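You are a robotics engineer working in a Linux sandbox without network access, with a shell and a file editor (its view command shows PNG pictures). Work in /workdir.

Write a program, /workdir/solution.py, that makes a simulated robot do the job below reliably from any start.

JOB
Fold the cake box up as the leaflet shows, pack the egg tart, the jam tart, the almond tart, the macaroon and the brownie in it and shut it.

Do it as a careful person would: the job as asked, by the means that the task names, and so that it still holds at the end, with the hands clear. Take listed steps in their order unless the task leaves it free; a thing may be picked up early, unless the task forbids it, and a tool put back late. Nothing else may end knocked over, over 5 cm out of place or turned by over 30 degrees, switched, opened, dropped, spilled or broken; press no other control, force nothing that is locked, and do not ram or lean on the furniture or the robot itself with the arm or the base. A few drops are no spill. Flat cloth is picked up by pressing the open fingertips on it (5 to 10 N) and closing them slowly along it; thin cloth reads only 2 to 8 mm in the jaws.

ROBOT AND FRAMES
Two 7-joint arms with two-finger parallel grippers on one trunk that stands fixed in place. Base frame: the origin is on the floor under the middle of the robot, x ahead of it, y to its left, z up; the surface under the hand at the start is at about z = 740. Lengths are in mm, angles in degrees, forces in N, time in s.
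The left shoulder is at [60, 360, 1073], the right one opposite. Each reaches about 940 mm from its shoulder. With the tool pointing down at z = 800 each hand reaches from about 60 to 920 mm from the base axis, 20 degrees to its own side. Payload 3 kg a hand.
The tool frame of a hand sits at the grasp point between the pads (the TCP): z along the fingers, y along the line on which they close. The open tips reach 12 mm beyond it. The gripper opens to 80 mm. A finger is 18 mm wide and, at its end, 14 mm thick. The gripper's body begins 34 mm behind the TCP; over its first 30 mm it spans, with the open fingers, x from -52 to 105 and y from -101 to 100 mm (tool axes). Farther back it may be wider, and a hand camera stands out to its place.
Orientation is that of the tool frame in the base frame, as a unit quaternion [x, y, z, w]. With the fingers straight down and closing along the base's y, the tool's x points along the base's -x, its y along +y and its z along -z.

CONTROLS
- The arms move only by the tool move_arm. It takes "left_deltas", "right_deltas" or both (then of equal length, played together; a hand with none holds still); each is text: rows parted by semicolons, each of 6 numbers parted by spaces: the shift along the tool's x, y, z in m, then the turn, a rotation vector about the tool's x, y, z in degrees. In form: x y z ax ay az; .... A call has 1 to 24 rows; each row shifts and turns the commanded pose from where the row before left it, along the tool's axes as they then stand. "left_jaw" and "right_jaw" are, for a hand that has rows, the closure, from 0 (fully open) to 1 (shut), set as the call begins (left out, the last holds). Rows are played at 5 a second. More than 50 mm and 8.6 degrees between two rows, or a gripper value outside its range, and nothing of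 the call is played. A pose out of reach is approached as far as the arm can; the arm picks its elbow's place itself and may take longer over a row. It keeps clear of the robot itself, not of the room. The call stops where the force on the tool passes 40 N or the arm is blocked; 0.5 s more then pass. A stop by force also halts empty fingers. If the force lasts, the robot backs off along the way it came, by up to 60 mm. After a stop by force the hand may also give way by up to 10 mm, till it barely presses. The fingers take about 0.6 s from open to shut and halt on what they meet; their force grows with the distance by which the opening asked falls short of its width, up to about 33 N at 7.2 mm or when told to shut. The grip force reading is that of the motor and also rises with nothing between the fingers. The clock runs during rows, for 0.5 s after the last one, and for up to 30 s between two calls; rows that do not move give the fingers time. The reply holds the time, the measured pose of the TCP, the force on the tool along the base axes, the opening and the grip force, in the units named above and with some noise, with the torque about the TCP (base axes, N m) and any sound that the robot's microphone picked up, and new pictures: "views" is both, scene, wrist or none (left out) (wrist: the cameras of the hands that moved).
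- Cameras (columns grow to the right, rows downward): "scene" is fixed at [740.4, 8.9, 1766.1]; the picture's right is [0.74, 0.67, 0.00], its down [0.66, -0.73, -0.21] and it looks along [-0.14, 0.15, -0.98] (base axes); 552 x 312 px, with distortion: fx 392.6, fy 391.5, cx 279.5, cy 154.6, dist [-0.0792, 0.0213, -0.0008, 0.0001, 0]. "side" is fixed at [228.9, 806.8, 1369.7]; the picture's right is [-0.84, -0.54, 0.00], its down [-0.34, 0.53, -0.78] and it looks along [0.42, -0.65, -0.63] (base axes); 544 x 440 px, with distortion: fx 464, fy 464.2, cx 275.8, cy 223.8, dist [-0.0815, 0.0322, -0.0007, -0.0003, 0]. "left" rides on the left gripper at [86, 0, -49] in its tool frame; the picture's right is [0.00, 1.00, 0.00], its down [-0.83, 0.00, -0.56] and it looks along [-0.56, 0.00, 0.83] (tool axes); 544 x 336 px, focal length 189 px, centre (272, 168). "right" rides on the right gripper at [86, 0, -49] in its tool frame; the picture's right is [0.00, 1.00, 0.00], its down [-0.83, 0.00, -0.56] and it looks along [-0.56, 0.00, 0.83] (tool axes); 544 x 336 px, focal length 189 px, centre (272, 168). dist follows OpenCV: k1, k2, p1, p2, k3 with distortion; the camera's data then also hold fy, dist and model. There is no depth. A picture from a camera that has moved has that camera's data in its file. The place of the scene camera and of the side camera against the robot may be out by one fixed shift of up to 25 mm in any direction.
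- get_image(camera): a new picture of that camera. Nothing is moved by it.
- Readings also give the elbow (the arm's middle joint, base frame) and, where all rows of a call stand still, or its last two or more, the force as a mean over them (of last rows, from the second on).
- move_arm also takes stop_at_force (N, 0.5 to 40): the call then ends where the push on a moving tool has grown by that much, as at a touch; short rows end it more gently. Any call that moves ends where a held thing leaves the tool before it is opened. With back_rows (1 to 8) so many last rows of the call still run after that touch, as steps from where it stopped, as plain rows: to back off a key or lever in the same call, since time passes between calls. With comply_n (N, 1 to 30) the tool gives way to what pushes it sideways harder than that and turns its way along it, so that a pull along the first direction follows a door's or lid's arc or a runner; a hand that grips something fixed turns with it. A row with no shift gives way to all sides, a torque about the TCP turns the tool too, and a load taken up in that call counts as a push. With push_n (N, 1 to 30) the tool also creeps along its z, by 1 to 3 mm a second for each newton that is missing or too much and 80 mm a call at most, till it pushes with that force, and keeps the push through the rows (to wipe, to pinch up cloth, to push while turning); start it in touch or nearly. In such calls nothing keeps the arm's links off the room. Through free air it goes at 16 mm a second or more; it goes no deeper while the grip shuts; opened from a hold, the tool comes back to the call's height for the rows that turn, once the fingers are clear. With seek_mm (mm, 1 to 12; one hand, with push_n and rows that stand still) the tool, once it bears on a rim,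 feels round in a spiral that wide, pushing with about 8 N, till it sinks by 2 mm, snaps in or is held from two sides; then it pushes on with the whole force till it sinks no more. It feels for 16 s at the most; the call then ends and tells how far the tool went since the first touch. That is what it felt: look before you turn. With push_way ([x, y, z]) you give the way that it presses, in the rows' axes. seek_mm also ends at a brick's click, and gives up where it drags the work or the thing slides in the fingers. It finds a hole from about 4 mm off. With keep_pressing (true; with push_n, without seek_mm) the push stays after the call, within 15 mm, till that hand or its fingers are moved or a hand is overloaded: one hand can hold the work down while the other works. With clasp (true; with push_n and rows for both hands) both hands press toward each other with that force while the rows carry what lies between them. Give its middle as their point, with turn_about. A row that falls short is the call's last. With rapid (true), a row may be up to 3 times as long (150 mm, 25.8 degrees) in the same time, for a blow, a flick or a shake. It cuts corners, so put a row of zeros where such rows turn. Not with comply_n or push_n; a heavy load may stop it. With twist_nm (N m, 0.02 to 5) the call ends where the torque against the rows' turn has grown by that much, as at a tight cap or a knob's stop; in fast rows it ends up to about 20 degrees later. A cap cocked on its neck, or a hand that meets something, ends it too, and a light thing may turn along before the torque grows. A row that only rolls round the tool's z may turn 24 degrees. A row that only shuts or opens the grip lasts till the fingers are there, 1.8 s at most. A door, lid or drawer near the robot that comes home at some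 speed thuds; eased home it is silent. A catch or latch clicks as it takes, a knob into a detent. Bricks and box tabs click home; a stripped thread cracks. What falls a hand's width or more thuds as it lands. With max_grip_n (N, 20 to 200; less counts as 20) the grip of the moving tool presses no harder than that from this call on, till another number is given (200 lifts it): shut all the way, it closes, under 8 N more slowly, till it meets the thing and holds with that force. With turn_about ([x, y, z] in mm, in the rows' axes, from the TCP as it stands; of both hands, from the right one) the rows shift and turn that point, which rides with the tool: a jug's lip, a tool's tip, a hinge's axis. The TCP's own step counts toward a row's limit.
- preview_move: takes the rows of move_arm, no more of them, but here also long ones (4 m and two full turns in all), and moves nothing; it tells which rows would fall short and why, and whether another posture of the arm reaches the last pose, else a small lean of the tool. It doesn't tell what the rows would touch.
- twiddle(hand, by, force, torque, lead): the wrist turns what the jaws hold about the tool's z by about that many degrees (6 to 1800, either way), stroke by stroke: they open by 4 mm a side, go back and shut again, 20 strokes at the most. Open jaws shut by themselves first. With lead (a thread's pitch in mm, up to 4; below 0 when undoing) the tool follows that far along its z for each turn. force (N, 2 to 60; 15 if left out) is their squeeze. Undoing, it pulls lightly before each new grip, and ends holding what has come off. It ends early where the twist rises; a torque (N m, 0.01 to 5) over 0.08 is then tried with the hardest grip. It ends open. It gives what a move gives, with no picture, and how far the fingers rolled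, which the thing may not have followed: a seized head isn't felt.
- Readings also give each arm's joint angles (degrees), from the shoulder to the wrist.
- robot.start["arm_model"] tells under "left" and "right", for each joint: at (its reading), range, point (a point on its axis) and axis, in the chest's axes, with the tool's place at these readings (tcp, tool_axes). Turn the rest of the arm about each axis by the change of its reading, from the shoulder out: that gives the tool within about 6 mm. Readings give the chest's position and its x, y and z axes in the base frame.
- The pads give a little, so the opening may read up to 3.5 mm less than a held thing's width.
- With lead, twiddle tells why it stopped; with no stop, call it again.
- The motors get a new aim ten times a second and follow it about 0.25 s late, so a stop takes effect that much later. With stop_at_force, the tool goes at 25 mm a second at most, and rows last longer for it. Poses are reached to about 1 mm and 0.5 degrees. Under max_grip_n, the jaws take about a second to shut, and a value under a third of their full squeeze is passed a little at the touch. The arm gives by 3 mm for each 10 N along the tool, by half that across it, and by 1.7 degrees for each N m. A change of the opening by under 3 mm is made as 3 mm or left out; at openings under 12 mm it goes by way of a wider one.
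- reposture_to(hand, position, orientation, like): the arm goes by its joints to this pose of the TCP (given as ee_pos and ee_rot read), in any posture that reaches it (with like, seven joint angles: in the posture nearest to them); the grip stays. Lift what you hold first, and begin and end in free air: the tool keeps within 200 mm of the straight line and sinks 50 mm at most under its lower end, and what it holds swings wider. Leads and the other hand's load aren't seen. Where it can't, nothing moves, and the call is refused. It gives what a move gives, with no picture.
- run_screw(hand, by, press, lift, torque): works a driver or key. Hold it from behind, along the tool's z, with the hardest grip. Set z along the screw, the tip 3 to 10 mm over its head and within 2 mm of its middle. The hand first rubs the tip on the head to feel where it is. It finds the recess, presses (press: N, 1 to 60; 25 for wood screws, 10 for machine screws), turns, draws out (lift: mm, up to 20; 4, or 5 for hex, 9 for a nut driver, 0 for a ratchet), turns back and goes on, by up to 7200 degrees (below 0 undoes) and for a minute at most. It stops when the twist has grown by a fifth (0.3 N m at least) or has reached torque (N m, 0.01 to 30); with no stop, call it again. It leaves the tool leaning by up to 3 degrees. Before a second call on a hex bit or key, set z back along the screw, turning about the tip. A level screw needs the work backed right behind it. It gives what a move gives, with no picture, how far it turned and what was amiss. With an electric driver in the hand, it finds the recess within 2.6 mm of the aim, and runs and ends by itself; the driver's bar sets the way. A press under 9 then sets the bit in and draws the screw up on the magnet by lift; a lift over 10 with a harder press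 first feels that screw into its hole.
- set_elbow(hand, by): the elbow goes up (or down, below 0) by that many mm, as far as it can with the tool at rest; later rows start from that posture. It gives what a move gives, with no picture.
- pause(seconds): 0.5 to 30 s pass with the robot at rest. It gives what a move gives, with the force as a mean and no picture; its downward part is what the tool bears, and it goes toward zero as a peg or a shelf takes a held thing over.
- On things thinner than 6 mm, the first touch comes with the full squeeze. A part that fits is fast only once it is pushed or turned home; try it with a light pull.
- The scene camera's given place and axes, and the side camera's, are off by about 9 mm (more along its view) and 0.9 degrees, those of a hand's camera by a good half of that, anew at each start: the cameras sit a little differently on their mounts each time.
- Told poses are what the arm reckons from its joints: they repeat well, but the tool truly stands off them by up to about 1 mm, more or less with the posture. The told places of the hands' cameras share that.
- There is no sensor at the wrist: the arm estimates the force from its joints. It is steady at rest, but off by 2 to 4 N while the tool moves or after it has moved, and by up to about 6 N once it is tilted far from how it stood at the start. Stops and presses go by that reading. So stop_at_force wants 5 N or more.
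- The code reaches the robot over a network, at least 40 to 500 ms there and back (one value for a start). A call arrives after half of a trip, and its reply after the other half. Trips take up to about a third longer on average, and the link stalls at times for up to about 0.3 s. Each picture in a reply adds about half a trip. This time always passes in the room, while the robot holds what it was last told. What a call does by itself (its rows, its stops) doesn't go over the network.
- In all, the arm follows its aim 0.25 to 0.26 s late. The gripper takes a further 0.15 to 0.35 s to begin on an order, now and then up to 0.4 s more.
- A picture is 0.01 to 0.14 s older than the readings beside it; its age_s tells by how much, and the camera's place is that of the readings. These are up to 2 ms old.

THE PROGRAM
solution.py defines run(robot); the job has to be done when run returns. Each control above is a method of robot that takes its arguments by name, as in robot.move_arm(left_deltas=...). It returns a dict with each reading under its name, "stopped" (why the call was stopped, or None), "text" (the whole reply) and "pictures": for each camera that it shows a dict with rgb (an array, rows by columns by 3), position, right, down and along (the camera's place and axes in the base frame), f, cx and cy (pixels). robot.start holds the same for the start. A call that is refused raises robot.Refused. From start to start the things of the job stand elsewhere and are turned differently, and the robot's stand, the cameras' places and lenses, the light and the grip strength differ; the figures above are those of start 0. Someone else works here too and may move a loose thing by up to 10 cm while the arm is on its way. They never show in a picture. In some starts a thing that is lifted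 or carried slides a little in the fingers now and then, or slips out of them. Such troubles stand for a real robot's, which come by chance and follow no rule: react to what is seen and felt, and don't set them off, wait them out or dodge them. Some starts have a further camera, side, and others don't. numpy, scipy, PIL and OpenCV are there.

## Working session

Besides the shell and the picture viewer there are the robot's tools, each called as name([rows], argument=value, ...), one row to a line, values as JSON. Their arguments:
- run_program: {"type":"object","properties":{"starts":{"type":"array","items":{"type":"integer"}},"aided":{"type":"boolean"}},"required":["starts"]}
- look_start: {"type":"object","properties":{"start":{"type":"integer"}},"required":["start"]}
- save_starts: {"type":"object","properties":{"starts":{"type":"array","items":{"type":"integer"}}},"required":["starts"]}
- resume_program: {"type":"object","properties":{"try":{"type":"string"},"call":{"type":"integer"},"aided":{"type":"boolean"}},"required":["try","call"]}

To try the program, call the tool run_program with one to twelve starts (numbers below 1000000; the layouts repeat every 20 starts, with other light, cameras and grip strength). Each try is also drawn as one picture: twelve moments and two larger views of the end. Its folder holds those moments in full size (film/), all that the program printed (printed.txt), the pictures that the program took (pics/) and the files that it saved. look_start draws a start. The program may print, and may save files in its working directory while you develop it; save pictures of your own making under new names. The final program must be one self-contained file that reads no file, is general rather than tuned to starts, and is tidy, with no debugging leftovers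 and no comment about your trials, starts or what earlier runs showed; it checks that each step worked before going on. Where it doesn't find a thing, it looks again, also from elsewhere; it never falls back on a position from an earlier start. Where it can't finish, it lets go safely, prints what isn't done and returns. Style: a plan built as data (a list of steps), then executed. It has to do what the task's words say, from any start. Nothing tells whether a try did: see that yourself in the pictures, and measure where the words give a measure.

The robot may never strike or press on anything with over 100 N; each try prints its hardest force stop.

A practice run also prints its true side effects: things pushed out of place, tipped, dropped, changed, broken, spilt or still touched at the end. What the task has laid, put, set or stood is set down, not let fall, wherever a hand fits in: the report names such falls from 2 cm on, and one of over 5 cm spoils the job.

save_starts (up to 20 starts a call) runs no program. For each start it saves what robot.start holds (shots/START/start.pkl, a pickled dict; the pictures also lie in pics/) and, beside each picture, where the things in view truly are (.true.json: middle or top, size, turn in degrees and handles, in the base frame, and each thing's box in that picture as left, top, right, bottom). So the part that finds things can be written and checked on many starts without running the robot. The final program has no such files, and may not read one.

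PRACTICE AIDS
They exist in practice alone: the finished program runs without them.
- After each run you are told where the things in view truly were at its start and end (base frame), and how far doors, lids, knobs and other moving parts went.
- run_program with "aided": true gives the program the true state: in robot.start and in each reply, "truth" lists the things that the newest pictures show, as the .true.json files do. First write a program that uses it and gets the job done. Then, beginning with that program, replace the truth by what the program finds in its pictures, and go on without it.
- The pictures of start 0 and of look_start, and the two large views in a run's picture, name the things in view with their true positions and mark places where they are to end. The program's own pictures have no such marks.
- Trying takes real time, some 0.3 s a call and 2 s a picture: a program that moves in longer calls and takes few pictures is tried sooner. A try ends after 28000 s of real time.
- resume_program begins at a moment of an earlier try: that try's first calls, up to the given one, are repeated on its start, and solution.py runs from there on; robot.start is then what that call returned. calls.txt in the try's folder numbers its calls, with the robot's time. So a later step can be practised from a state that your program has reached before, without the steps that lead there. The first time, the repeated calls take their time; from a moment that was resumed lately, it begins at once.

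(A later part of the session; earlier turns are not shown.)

View /workdir/tmp/a.png

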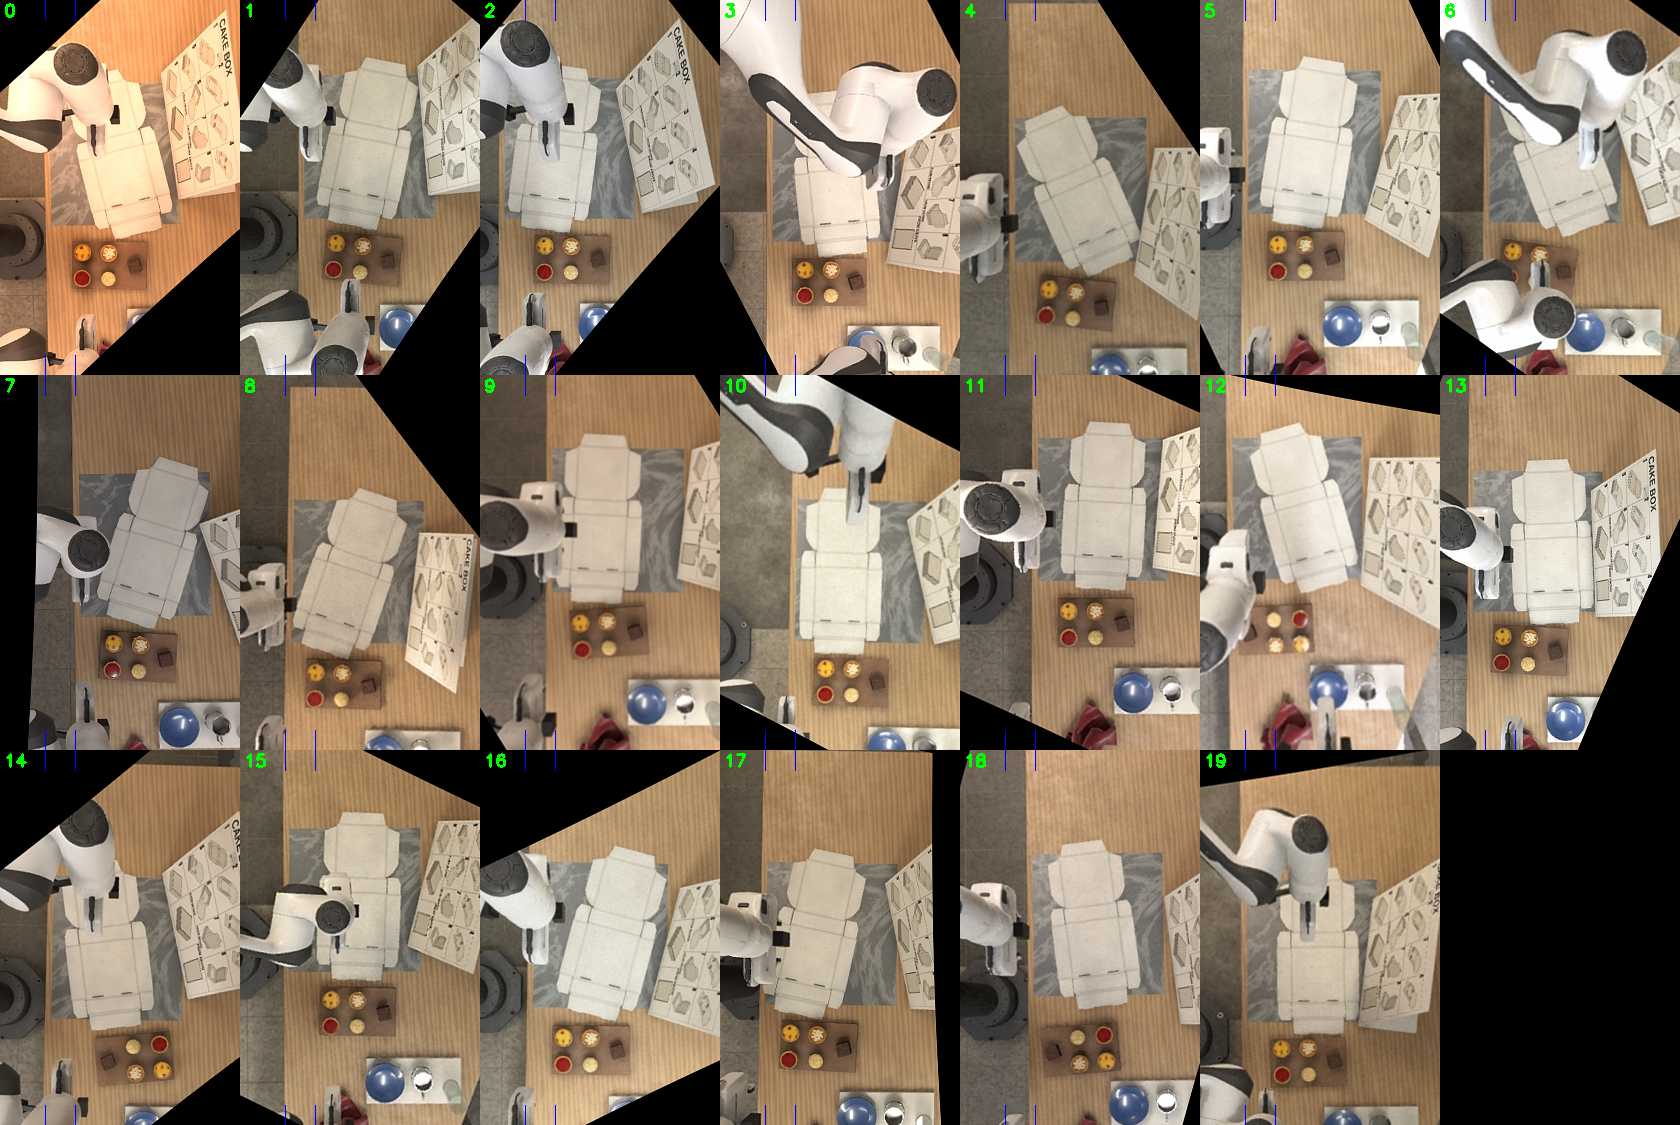

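```bash
cd /workdir; ls; cat dev/base0.py; cat dev/hhook_ok.py
```

```text
dev
kin.py
pics
runs
shots
solution.py
start0
tmp
tools.py
import numpy as np, cv2, json, pickle
from scipy.spatial.transform import Rotation as Rot, Slerp
np.set_printoptions(precision=1,suppress=True,linewidth=200)
def unit(v): v=np.array(v,float); return v/np.linalg.norm(v)
def axes(z,x):
    z=unit(z); x=np.array(x,float); x=unit(x-z*(x@z)); return np.stack([x,np.cross(z,x),z],1)
class Bot:
    def __init__(s,robot):
        s.r=robot; s.last=robot.start; s.cmd={}; s.sync('left'); s.sync('right')
    def meas(s,h): return np.array(s.last[h+'_ee_pos'],float), Rot.from_quat(s.last[h+'_ee_rot']).as_matrix()
    def sync(s,h): s.cmd[h]=s.meas(h)
    def line(s,a,b,n):
        sl=Slerp([0,1],Rot.from_matrix([a[1],b[1]]))
        return [(a[0]+(np.array(b[0])-a[0])*k/n, sl(k/n).as_matrix()) for k in range(1,n+1)]
    def nrows(s,a,b,step,turn):
        return max(1,int(np.ceil(max(np.linalg.norm(np.array(b[0])-a[0])/step, np.degrees(Rot.from_matrix(a[1].T@b[1]).magnitude())/turn)-1e-6)))
    def rows(s,h,poses):
        a=s.cmd[h]; out=[]
        for b in poses:
            d=a[1].T@(b[0]-a[0])/1000; w=Rot.from_matrix(a[1].T@b[1]).as_rotvec(degrees=True)
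            out.append(' '.join(f'{v:.6f}' for v in [*d,*w])); a=b
        return '; '.join(out)
    def play(s,paths,jaw={},**kw):
        n=len(next(iter(paths.values())))
        for i in range(0,n,24):
            args=dict(kw)
            if i+24<n: args.pop('views',None)
            for h,p in paths.items():
                args[h+'_deltas']=s.rows(h,p[i:i+24])
                if h in jaw: args[h+'_jaw']=jaw[h]
            s.last=s.r.move_arm(**args)
            for h,p in paths.items(): s.cmd[h]=p[i:i+24][-1]
            for l in s.last['text'].split('\n'):
                if not l.startswith(('clock','left_','right_','chest','left joints allow','right joints allow','stops so far','stopped in')): print('NOTE',l[:300],s.last['left_joint angles'],s.last['right_joint angles'])
            if 'out of reach' in s.last['text']:
                for h in paths: s.sync(h)
                break
            if s.last['stopped']:
                print('STOP',s.last['stopped'][:90])
                for h in paths: s.sync(h)
                break
        return s.last
    def go(s,step=40,turn=8,jaw={},left=None,right=None,**kw):
        tg={h:(np.array(t[0],float),t[1]) for h,t in (('left',left),('right',right)) if t is not None}
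        n=max(s.nrows(s.cmd[h],t,step,turn) for h,t in tg.items())
        return s.play({h:s.line(s.cmd[h],t,n) for h,t in tg.items()},jaw,**kw)
SH={'left side':'LS','right side':'RS','left front ear':'LF','right front ear':'RF','left back ear':'LB','right back ear':'RB','front wall':'FW','wall top':'WT','inner wall':'IW','back wall':'BW','lid':'LID','left lid wing':'LW','right lid wing':'RW','lid flap':'FL'}
class Dev(Bot):
    def __init__(s,robot):
        super().__init__(robot); s.show=('left',); s.T={}; s.take(robot.start)
    def take(s,r):
        seen={t['name']:t for t in r.get('truth',[])}; s.T.update(seen); return seen
    def frame(s):
        t=s.T['cake box']; s.c=np.array([*t['centre'][:2],740.]); s.yaw=t['yaw']; s.B=Rot.from_euler('z',s.yaw,degrees=True).as_matrix()
    def P(s,p,z=(0,0,-1),x=(-1,0,0)): return (s.c+s.B@np.array(p,float), s.B@axes(z,x))
    def st(s,tag,cams=('side',)):
        seen={}
        for c in cams: seen.update(s.take(s.r.get_image(camera=c)))
        b=seen.get('cake box',{})
        print(tag,'|',b.get('centre'),b.get('yaw'),b.get('tilt'),' '.join(f"{SH[n[9:]]}={t['now']:.0f}" for n,t in seen.items() if n[9:] in SH and (abs(t['now'])>0.5)),'|',s.f())
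    def f(s):
        o=''
        for h in s.show:
            p,R=s.meas(h); o+=f" e{s.B.T@(p-s.cmd[h][0])}{s.B.T@Rot.from_matrix(R@s.cmd[h][1].T).as_rotvec(degrees=True)}"; o+=f" {h[0]}{s.B.T@(p-s.c)} F{s.B.T@np.array(s.last[h+'_contact_force'])}"
        return o
def tilt(az,t):
    """tool z and x for a hand leaning toward azimuth az (deg) by t, camera on the upper side"""
    a,t=np.radians(az),np.radians(t); h=np.array([np.cos(a),np.sin(a),0])
    return dict(z=-h*np.sin(t)-np.array([0,0,1])*np.cos(t), x=-h*np.cos(t)+np.array([0,0,1])*np.sin(t))
def run(robot):
    b=Dev(robot); b.frame()
    Z=np.array([0,0,1.])
    hg,u,cam=np.array((-86.5,0,0)),np.array((1.,0,0)),(0,1,0)
    def H(d,lam,w,z):
        l=np.radians(lam); a=np.sin(l)*u+np.cos(l)*Z; n=np.cos(l)*u-np.sin(l)*Z
        return b.P(hg+(d+(14 if lam>0 else 0))*u+z*Z-(w/2+(14 if lam>0 else 0))*n+12.2*a,z=-a,x=cam)
    J=lambda w:{'left':float(np.clip(1-w/80,0,1))}
    def st(t,c=('side',)): b.st(t+f" w{b.last['left_opening']:.0f} g{b.last['left_grasp_force']:.0f}",c)
    b.go(left=b.P((0,65,60),x=cam),jaw=J(0)); b.go(left=b.P((0,65,18),x=cam)); b.go(left=b.P((0,65,10),x=cam),step=2)
    b.go(left=b.P((-75,65+35,10),x=cam),step=8); b.go(left=b.P((-75,100,60),x=cam)); st('drag'); b.frame()
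    d=32; beta=20; z=-8
    b.go(left=H(d-12,-beta,80,50),jaw=J(80)); b.go(left=H(d-12,-beta,80,8),step=10); b.go(left=H(d,-beta,80,5),step=10);  b.go(left=H(d-2,-beta,80,z),step=2); st('in')
    def wof(th,lam):
        l=np.radians(lam); e=14 if lam>0 else 0; r=np.radians(th-lam); D=d+e
        hc=17.8 if th-lam<90 else 0
        return min((hc+D*np.sin(l))/np.tan(r)+1.5/np.sin(r),48*np.cos(r)-8 if th-lam<45 else 99)+D*np.cos(l)-e if th-lam>25 else 48*np.cos(r)-8+D*np.cos(l)-e
    for th,lam in ((0,-20),(15,-12),(30,-2),(45,6),(58,12),(70,16),(80,20),(90,23),(100,26),(110,28),(120,28),(132,28),(144,28),(154,28)):
        w=wof(th,lam)
        b.go(left=H(d-2,lam+1.5,w,z),jaw=J(w-1),step=2,turn=2); st(f'{th} l{lam:.0f}',('side','left') if th in(90,120,154) else ('side',))
    p,R=b.cmd['left']; b.go(left=(p+(0,0,12),R),step=3); st('eased'); b.go(left=(p+(-10,0,70),R),step=5,jaw=J(50)); st('up')
```

```bash
cd /workdir; cat tools.py; cat kin.py; ls runs; ls shots/0 shots/0/pics; cat shots/0/pics/*scene*.true.json | head -c 4000
```

```text
import numpy as np, cv2, pickle, json, glob, sys
def mosaic(ims, cols, out, scale=1.0, labels=None):
    ims=[cv2.resize(i,None,fx=scale,fy=scale,interpolation=cv2.INTER_CUBIC if scale>1 else cv2.INTER_AREA) for i in ims]
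    h=max(i.shape[0] for i in ims); w=max(i.shape[1] for i in ims)
    rows=(len(ims)+cols-1)//cols
    M=np.zeros((rows*h,cols*w,3),np.uint8)
    for k,i in enumerate(ims):
        r,c=divmod(k,cols); M[r*h:r*h+i.shape[0],c*w:c*w+i.shape[1]]=i
        if labels: cv2.putText(M,str(labels[k]),(c*w+4,r*h+16),0,0.55,(0,255,0),2)
    cv2.imwrite(out,M)
def load(s): return pickle.load(open(f'/workdir/shots/{s}/start.pkl','rb'))
def truth(s):
    T={}
    for f in glob.glob(f'/workdir/shots/{s}/pics/*.true.json'):
        for t in json.load(open(f))['things']: T[t['name']]=t
    return T
def ray(p,u,v):
    K=np.array([[p['f'],0,p['cx']],[0,p.get('fy',p['f']),p['cy']],[0,0,1.]])
    d=np.array(p.get('dist',np.zeros(5)),float)
    n=cv2.undistortPoints(np.array([[[u,v]]],float),K,d)[0,0]
    r=np.array(p['right'])*n[0]+np.array(p['down'])*n[1]+np.array(p['along'])
    return np.array(p['position'],float),r/np.linalg.norm(r)
def onz(p,u,v,z):
    o,r=ray(p,u,v); return o+r*(z-o[2])/r[2]
def tri(rays):
    A=sum(np.eye(3)-np.outer(r,r) for o,r in rays); b=sum((np.eye(3)-np.outer(r,r))@o for o,r in rays)
    return np.linalg.solve(A,b)
def proj(p,X):
    X=np.atleast_2d(X)-np.array(p['position'])
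    z=X@np.array(p['along']); x=X@np.array(p['right'])/z; y=X@np.array(p['down'])/z
    if 'dist' in p:
        k1,k2,p1,p2,k3=p['dist']; r2=x*x+y*y; s=1+k1*r2+k2*r2**2+k3*r2**3
        x,y=x*s+2*p1*x*y+p2*(r2+2*x*x), y*s+p1*(r2+2*y*y)+2*p2*x*y
    return np.stack([x*p['f']+p['cx'],y*p.get('fy',p['f'])+p['cy']],-1)
def pic(path):
    p=json.load(open(path.replace('.png','.json'))); p['bgr']=cv2.imread(path); p['rgb']=p['bgr'][:,:,::-1]; return p
def rect(p,c,yaw,xr,yr,z,sc):
    xs=np.arange(xr[0],xr[1],1/sc); ys=np.arange(yr[1],yr[0],-1/sc)
    X,Y=np.meshgrid(xs,ys); a=np.radians(yaw)
    W=np.stack([c[0]+X*np.cos(a)-Y*np.sin(a),c[1]+X*np.sin(a)+Y*np.cos(a),X*0+z],-1).reshape(-1,3)
    uv=proj(p,W).reshape(*X.shape,2).astype(np.float32)
    return cv2.remap(np.ascontiguousarray(p['rgb'][:,:,::-1]),uv[...,0],uv[...,1],cv2.INTER_CUBIC)
def ticks(im,xr,yr,sc,step=20):
    for x in range(int(np.ceil(xr[0]/step))*step,int(xr[1]),step):
        u=int((x-xr[0])*sc); cv2.line(im,(u,0),(u,12),(255,0,0),1); cv2.putText(im,str(x),(u-12,24),0,0.4,(255,0,0),1)
    for y in range(int(np.ceil(yr[0]/step))*step,int(yr[1]),step):
        v=int((yr[1]-y)*sc); cv2.line(im,(0,v),(12,v),(255,0,0),1); cv2.putText(im,str(y),(14,v+4),0,0.4,(255,0,0),1)
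    return im
import numpy as np
from scipy.spatial.transform import Rotation as Rot
from scipy.spatial import cKDTree
from tools import load
AM=load(0)['arm_model']
DH=[(0,333,0),(0,0,-90),(0,316,90),(82.5,0,90),(-82.5,384,-90),(0,0,90),(88,0,90)]
def toq(h,r):
    r=np.array(r,float); s=-1 if h=='left' else 1
    return np.radians([s*r[0],r[1],s*r[2],-r[3],s*r[4],180-r[5],s*r[6]+45])
def frames(h,r):
    T=np.eye(4); T[:3,3]=[60,360 if h=='left' else -360,740]; out=[]
    for (a,d,al),q in zip(DH,toq(h,r)):
        ca,sa,c,s=np.cos(np.radians(al)),np.sin(np.radians(al)),np.cos(q),np.sin(q)
        T=T@np.array([[c,-s,0,a],[s*ca,c*ca,-sa,-d*sa],[s*sa,c*sa,ca,d*ca],[0,0,0,1]]); out.append(T)
    c,s=np.cos(np.radians(135)),np.sin(np.radians(135))
    out.append(T@np.array([[c,-s,0,0],[s,c,0,0],[0,0,1,207],[0,0,0,1]])); return out
LO,HI=np.array(AM['left']['range']).T
def ik(h,r,p,R,it=12):
    r=np.array(r,float); s=-1 if h=='left' else 1; sg=np.array([s,1,s,-1,s,-1,s])
    for _ in range(it):
        F=frames(h,r); T=F[-1]
        e=np.r_[(p-T[:3,3])/300,Rot.from_matrix(R@T[:3,:3].T).as_rotvec()]
        if np.abs(e).max()<3e-4: break
        J=np.array([np.r_[np.cross(f[:3,2],T[:3,3]-f[:3,3])/300,f[:3,2]]*g for f,g in zip(F,sg)]).T
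        free=np.ones(7)
        for _ in range(3):
            Jf=J*free; d=np.degrees(Jf.T@np.linalg.solve(Jf@Jf.T+1e-3*np.eye(6),e))
            bad=((r+d<LO)|(r+d>HI))&(free>0)
            if not bad.any(): break
            free[bad]=0
        r=np.clip(r+d*min(1,10/max(np.abs(d).max(),1e-9)),LO,HI)
    T=frames(h,r)[-1]
    return r,np.linalg.norm(p-T[:3,3]),np.degrees(Rot.from_matrix(R@T[:3,:3].T).magnitude())
def boxpts(lo,hi,st=9):
    g=[np.linspace(a,b,max(2,int(np.ceil((b-a)/st))+1)) for a,b in zip(lo,hi)]
    P=np.stack(np.meshgrid(*g),-1).reshape(-1,3); m=((P==np.array(lo,float))|(P==np.array(hi,float))).any(1); return P[m]
def cyl(a,b,r0,r1=None,st=12,cap=True):
    a,b=np.array(a,float),np.array(b,float); r1=r1 or r0; L=np.linalg.norm(b-a); z=(b-a)/L
    x=np.cross(z,[.3,.5,.81]); x/=np.linalg.norm(x); y=np.cross(z,x); P=[]
    def ring(c,r): t=np.linspace(0,2*np.pi,max(4,int(6.28*r/st)),endpoint=False); P.append(c+r*(np.outer(np.cos(t),x)+np.outer(np.sin(t),y)))
    for u in np.linspace(0,1,int(L/st)+2): ring(a+(b-a)*u,r0+(r1-r0)*u)
    for c,r in ((a,r0),(b,r1)):
        for q in np.arange(1,r,st): ring(c,q)
    return np.vstack(P)
PARTS={'l2':(1,cyl((0,0,-60),(0,0,130),60)),'l3':(2,np.vstack([cyl((0,0,-316),(0,0,-60),60),cyl((82,-55,0),(82,110,0),58)])),
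 'l4':(3,np.vstack([cyl((0,0,-55),(0,0,110),58),cyl((-82,30,0),(-82,124,0),56)])),
 'l5':(4,np.vstack([cyl((0,0,-264),(0,0,-200),56),cyl((0,10,-200),(0,85,-60),52,38),cyl((0,40,0),(0,125,0),50)])),
 'l6':(5,np.vstack([cyl((0,0,-44),(0,0,56),48),cyl((88,-51,0),(88,82,0),45),cyl((0,10,0),(88,20,0),48)])),
 'l7':(7,np.vstack([cyl((0,0,-155),(0,0,-100),45),boxpts((-30,0,-148),(30,88,-105))])),
 'hand':(7,np.vstack([boxpts((-21,-102,-60),(21,102,-34)),boxpts((-32,-102,-100),(32,102,-60))])),
 'cam':(7,np.vstack([boxpts((68,-16,-66),(105,16,-32)),cyl((30,0,-100),(86,0,-49),9)]))}
def cloud(h,r,op=0):
    F=frames(h,r); C={n:P@F[k][:3,:3].T+F[k][:3,3] for n,(k,P) in PARTS.items()}
    f=np.vstack([boxpts((-9,op/2,-6),(9,op/2+14,12.2),5),boxpts((-10.5,op/2+4,-34),(10.5,op/2+26,-18),7)]); f=np.vstack([f,f*[1,-1,1]])
    C['fing']=f@F[7][:3,:3].T+F[7][:3,3]; return C
def clearance(A,B):
    na=sum([[n]*len(p) for n,p in A.items()],[]); nb=sum([[n]*len(p) for n,p in B.items()],[])
    d,j=cKDTree(np.vstack(list(B.values()))).query(np.vstack(list(A.values())),distance_upper_bound=120); i=d.argmin()
    return (round(d[i]),na[i],nb[j[i]]) if np.isfinite(d[i]) else (120,'','')
def floor(A):
    n=min((k for k in A if k!='fing'),key=lambda k:A[k][:,2].min()); return round(A[n][:,2].min()-740),n
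def reach(h,p,R,r=None,n=15):
    from scipy.spatial.transform import Slerp
    r=np.array(AM[h]['at'] if r is None else r,float); T=frames(h,r)[-1]; sl=Slerp([0,1],Rot.from_matrix([T[:3,:3],R]))
    for k in range(1,n+1): r,e,a=ik(h,r,T[:3,3]+(np.array(p)-T[:3,3])*k/n,sl(k/n).as_matrix())
    return r,e,a
if __name__=='__main__':
    np.set_printoptions(precision=1,suppress=True)
    for h in AM: T=frames(h,AM[h]['at'])[-1]; print(T[:3,3],np.array(AM[h]['tcp'])+[0,0,1073],T[:3,:3].T.round(2).tolist())
    print(reach('left',[639.8,59.7,900],np.diag([-1.,1,-1])),[21.5, 29.7, 6.5, 103.2, -4.5, 47.5, 30.3])
    print(frames('left',[-34.3, 31.9, 39.3, 115.4, -152.2, 32.7, -38.9])[-1][:3,3],[741.5, 320.3, 926.0])
    print(frames('right',[18.6, 68.2, 12.5, 59.4, 27.0, 59.7, 69.3])[-1][:3,3])
002_start0
003_start10
004_start10
005_start10
006_start10
007_start10
008_start10
009_start10
010_start10
011_start10
012_start10
013_start10
014_start10
015_start10
016_start10
017_start10
018_start10
019_start10
020_start10
021_start10
022_start10
shots/0:
pics
start.pkl

shots/0/pics:
000_left.json
000_left.png
000_left.true.json
000_right.json
000_right.png
000_right.true.json
000_scene.json
000_scene.png
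000_scene.true.json
000_side.json
000_side.png
000_side.true.json
{"time_s": 0.0, "things": [{"name": "cake box", "centre": [657.0, 213.0, 741.0], "size": [173.0, 183.0, 3.0], "yaw": 13.0, "tilt": 0, "foot_top_z": [740.0, 743.0], "box": [264, 121, 353, 207]}, {"name": "egg tart", "centre": [520.0, -35.0, 761.0], "size": [55.0, 55.0, 22.0], "yaw": -92.0, "tilt": 0, "foot_top_z": [750.0, 771.0], "box": [195, 185, 217, 207]}, {"name": "cake box inside", "top": [657.0, 215.0, 743.0], "size": [146.0, 146.0], "yaw": 13.0}, {"name": "jam tart", "centre": [517.0, -119.0, 761.0], "size": [55.0, 55.0, 22.0], "yaw": -88.0, "tilt": 0, "foot_top_z": [750.0, 771.0], "box": [172, 209, 194, 231]}, {"name": "almond tart", "centre": [605.0, -38.0, 761.0], "size": [55.0, 55.0, 22.0], "yaw": -84.0, "tilt": 0, "foot_top_z": [750.0, 771.0], "box": [218, 208, 240, 230]}, {"name": "macaroon", "centre": [602.0, -121.0, 762.0], "size": [46.0, 45.0, 24.0], "yaw": -80.0, "tilt": 0, "foot_top_z": [750.0, 774.0], "box": [197, 234, 216, 253]}, {"name": "brownie", "centre": [688.0, -82.0, 761.0], "size": [42.0, 42.0, 22.0], "yaw": -76.0, "tilt": 0, "foot_top_z": [750.0, 772.0], "box": [231, 243, 253, 266]}, {"name": "cake box back wall", "centre": [631.0, 326.0, 741.0], "moves": "turns", "axis": [0.97, 0.23, 0.0], "pivot": [636.0, 302.0, 741.0], "now": -0.0, "shut_open": [90.0, 0.0], "box": [313, 113, 361, 146]}, {"name": "cake box left back ear", "centre": [523.0, 300.0, 741.0], "handles": [[528.0, 322.0, 741.0]], "moves": "turns", "axis": [0.97, 0.23, 0.0], "pivot": [529.0, 273.0, 741.0], "now": 0.0, "shut_open": [90.0, 0.0], "box": [281, 96, 303, 118]}, {"name": "blue saucer", "centre": [720.0, -300.0, 758.0], "size": [130.0, 130.0, 16.0], "yaw": -90.0, "tilt": 0, "foot_top_z": [750.0, 766.0], "box":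 [170, 303, 216, 319]}, {"name": "cake box right back ear", "centre": [738.0, 350.0, 741.0], "handles": [[729.0, 369.0, 741.0]], "moves": "turns", "axis": [0.97, 0.23, 0.0], "pivot": [745.0, 324.0, 741.0], "now": 0.0, "shut_open": [90.0, 0.0], "box": [354, 131, 374, 155]}, {"name": "cake box lid", "centre": [605.0, 433.0, 741.0], "moves": "turns", "axis": [0.97, 0.23, 0.0], "pivot": [625.0, 349.0, 741.0], "now": 0.0, "shut_open": [90.0, 0.0], "box": [314, 69, 386, 131]}, {"name": "cake box left side", "centre": [550.0, 187.0, 741.0], "moves": "turns", "axis": [-0.23, 0.97, 0.0], "pivot": [573.0, 193.0, 741.0], "now": 0.0, "shut_open": [90.0, 0.0], "box": [249, 111, 294, 175]}, {"name": "cake box left lid wing", "centre": [506.0, 413.0, 741.0], "handles": [[491.0, 421.0, 741.0]], "moves": "turns", "axis": [-0.23, 0.97, 0.0], "pivot": [525.0, 414.0, 741.0], "now": 0.0, "shut_open": [90.0, 0.0], "box": [301, 55, 317, 99]}, {"name": "cake box right side", "centre": [765.0, 238.0, 741.0], "moves": "turns", "axis": [0.23, -0.97, 0.0], "pivot": [741.0, 233.0, 741.0], "now": 0.0, "shut_open": [90.0, 0.0], "box": [323, 148, 369, 215]}, {"name": "cake box right lid wing", "centre": [702.0, 459.0, 741.0], "handles": [[713.0, 473.0, 741.0]], "moves": "turns", "axis": [0.23, -0.97, 0.0], "pivot": [685.0, 452.0, 741.0], "now": 0.0, "shut_open": [90.0, 0.0], "box": [361, 80, 396, 130]}]}
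```

View /workdir/start0/pics/000_side.png

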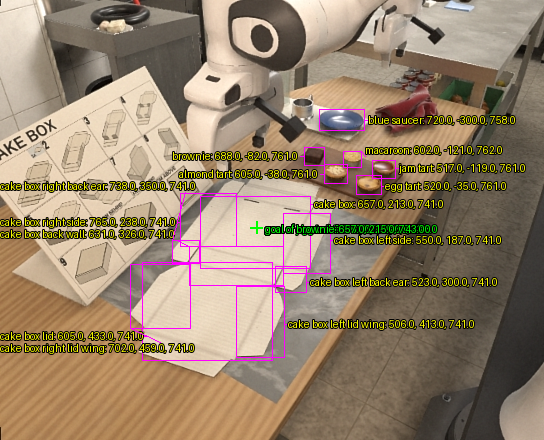

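```bash
cd /workdir; ls runs/022_start10 runs/022_start10/film runs/022_start10/pics | head -100; cat runs/022_start10/printed.txt; ls tmp pics dev
```

```text
runs/022_start10:
calls.txt
film
film.png
pics
printed.txt
solution.py

runs/022_start10/film:
00_0s.png
01_6s.png
02_12s.png
03_12s.png
04_18s.png
05_24s.png
06_30s.png
07_36s.png
08_42s.png
09_42s.png
10_49s.png
11_53s.png

runs/022_start10/pics:
000_left.json
000_left.png
000_right.json
000_right.png
000_scene.json
000_scene.png
000_side.json
000_side.png
007_side.json
007_side.png
014_side.json
014_side.png
016_side.json
016_side.png
018_side.json
018_side.png
021_side.json
021_side.png
023_side.json
023_side.png
025_side.json
025_side.png
028_side.json
028_side.png
030_side.json
030_side.png
032_side.json
032_side.png
033_left.json
033_left.png
036_side.json
036_side.png
038_side.json
038_side.png
040_side.json
040_side.png
041_left.json
041_left.png
044_side.json
044_side.png
046_side.json
046_side.png
048_side.json
048_side.png
049_left.json
049_left.png
052_side.json
052_side.png
054_side.json
054_side.png
drag w0 g32 | [591.0, 90.0, 742.0] -1.0 0  |  e[ 0.7 -0.4  0. ][-0.1  0.1  0.2] l[-74.3  99.6  60. ] F[-0.2 -1.2  0.4]
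in w80 g0 | [591.0, 90.0, 741.0] -1.0 0  |  e[ 2.  -0.3  9.3][-0.3 -1.4  0.3] l[-96.3  -0.3  -0.9] F[-4.6  2.5 18.5]
0 l-20 w66 g2 | [590.0, 89.0, 741.0] -1.0 0  |  e[ 1.  -0.9  9.3][-0.1 -1.8  0.3] l[-91.2  -0.9   2.2] F[-3.8  2.5 21.1]
15 l-12 w57 g6 | [591.0, 89.0, 741.0] -1.0 0 LS=21 |  e[ 0.7 -1.5  9.5][-0.2 -1.8  0.2] l[-85.8  -1.5   8.3] F[-6.7  1.3 20.3]
30 l-2 w61 g0 | [592.0, 89.0, 741.0] -1.0 0 LS=30 |  e[ 2.5 -1.3  9.4][-0.2 -2.   0.1] l[-84.9  -1.3  13.3] F[-3.   2.6 19.6]
45 l6 w61 g0 | [592.0, 89.0, 741.0] -1.0 0 LS=44 |  e[ 2.2 -1.4  7.9][-0.2 -2.3 -0. ] l[-82.9  -1.4  17.8] F[-2.1  1.2 15.5]
58 l12 w57 g0 | [592.0, 89.0, 741.0] -1.0 0 LS=58 |  e[ 2.7 -1.3  7.5][-0.2 -1.9 -0. ] l[-79.5  -1.3  21.6] F[-0.2  0.1 12.8]
70 l16 w53 g0 | [592.0, 89.0, 741.0] -1.0 0 LS=69 |  e[ 1.9 -1.2  7.3][-0.  -1.9 -0.2] l[-76.1  -1.2  23.3] F[-5.8 -0.1 16.9]
80 l20 w48 g0 | [592.0, 89.0, 741.0] -1.0 0 LS=80 |  e[ 1.9 -1.4  7.4][ 0.1 -2.  -0.3] l[-72.6  -1.4  25.1] F[-3.3  0.3 15.9]
90 l23 w44 g0 | [592.0, 89.0, 741.0] -1.0 0 LS=90 |  e[ 1.3 -1.2  7.6][-0.2 -1.4 -0.2] l[-69.4  -1.2  25.9] F[-4.6  0.4 17.6]
100 l26 w38 g0 | [592.0, 89.0, 741.0] -1.0 0 LS=100 |  e[ 1.4 -1.6  7.5][-0.2 -1.4 -0.3] l[-65.6  -1.6  26. ] F[-5.7  3.  20.9]
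110 l28 w32 g0 | [592.0, 89.0, 741.0] -1.0 0 LS=110 |  e[ 1.2 -1.3  8. ][-0.2 -1.1 -0. ] l[-62.1  -1.3  25.8] F[-4.7  1.4 20.9]
120 l28 w26 g0 | [592.0, 89.0, 741.0] -1.0 0 LS=119 |  e[ 1.2 -1.5  8.6][-0.2 -0.6 -0.1] l[-59.4  -1.5  24.8] F[-3.8  2.5 22.1]
132 l28 w21 g0 | [592.0, 89.0, 741.0] -1.0 0 LS=130 |  e[ 0.8 -1.3  8.8][-0.  -0.6 -0.1] l[-57.8  -1.3  23.9] F[-4.   1.7 21.2]
144 l28 w18 g7 | [592.0, 89.0, 741.0] -1.0 0 LS=139 LB=-8 LF=-8 |  e[ 0.  -1.6  9. ][ 0.1 -0.8 -0. ] l[-56.4  -1.6  22.9] F[-7.3  1.9 22.6]
154 l28 w14 g11 | [593.0, 88.0, 741.0] -1.0 0 LS=145 LB=-25 LF=-25 |  e[-0.7 -1.7  9.5][ 0.  -0.3 -0.3] l[-55.   -1.7  22.2] F[-10.1   3.7  26.4]
eased w12 g1 | [598.0, 89.0, 741.0] -1.0 0 LS=132 LB=-10 LF=-10 |  e[ 0.  -0.6  1.9][0.  0.2 0.1] l[-54.2  -0.6  26.6] F[-1.1 -0.6  3.7]
up w50 g0 | [606.0, 90.0, 742.0] 0.0 0 LS=83 LB=-10 LF=-9 |  e[0.  0.4 0. ][0.  0.2 0.1] l[-64.2   0.2  82.7] F[ 0.4  0.2 -2.2]
dev:
base0.py
e1.py
e10.py
e11.py
e12.py
e2.py
e3.py
e4.py
e5.py
e6.py
e7.py
e8.py
e9.py
hhook_ok.py

pics:

tmp:
a.png
b.png
c.png
g.py
k.py
```

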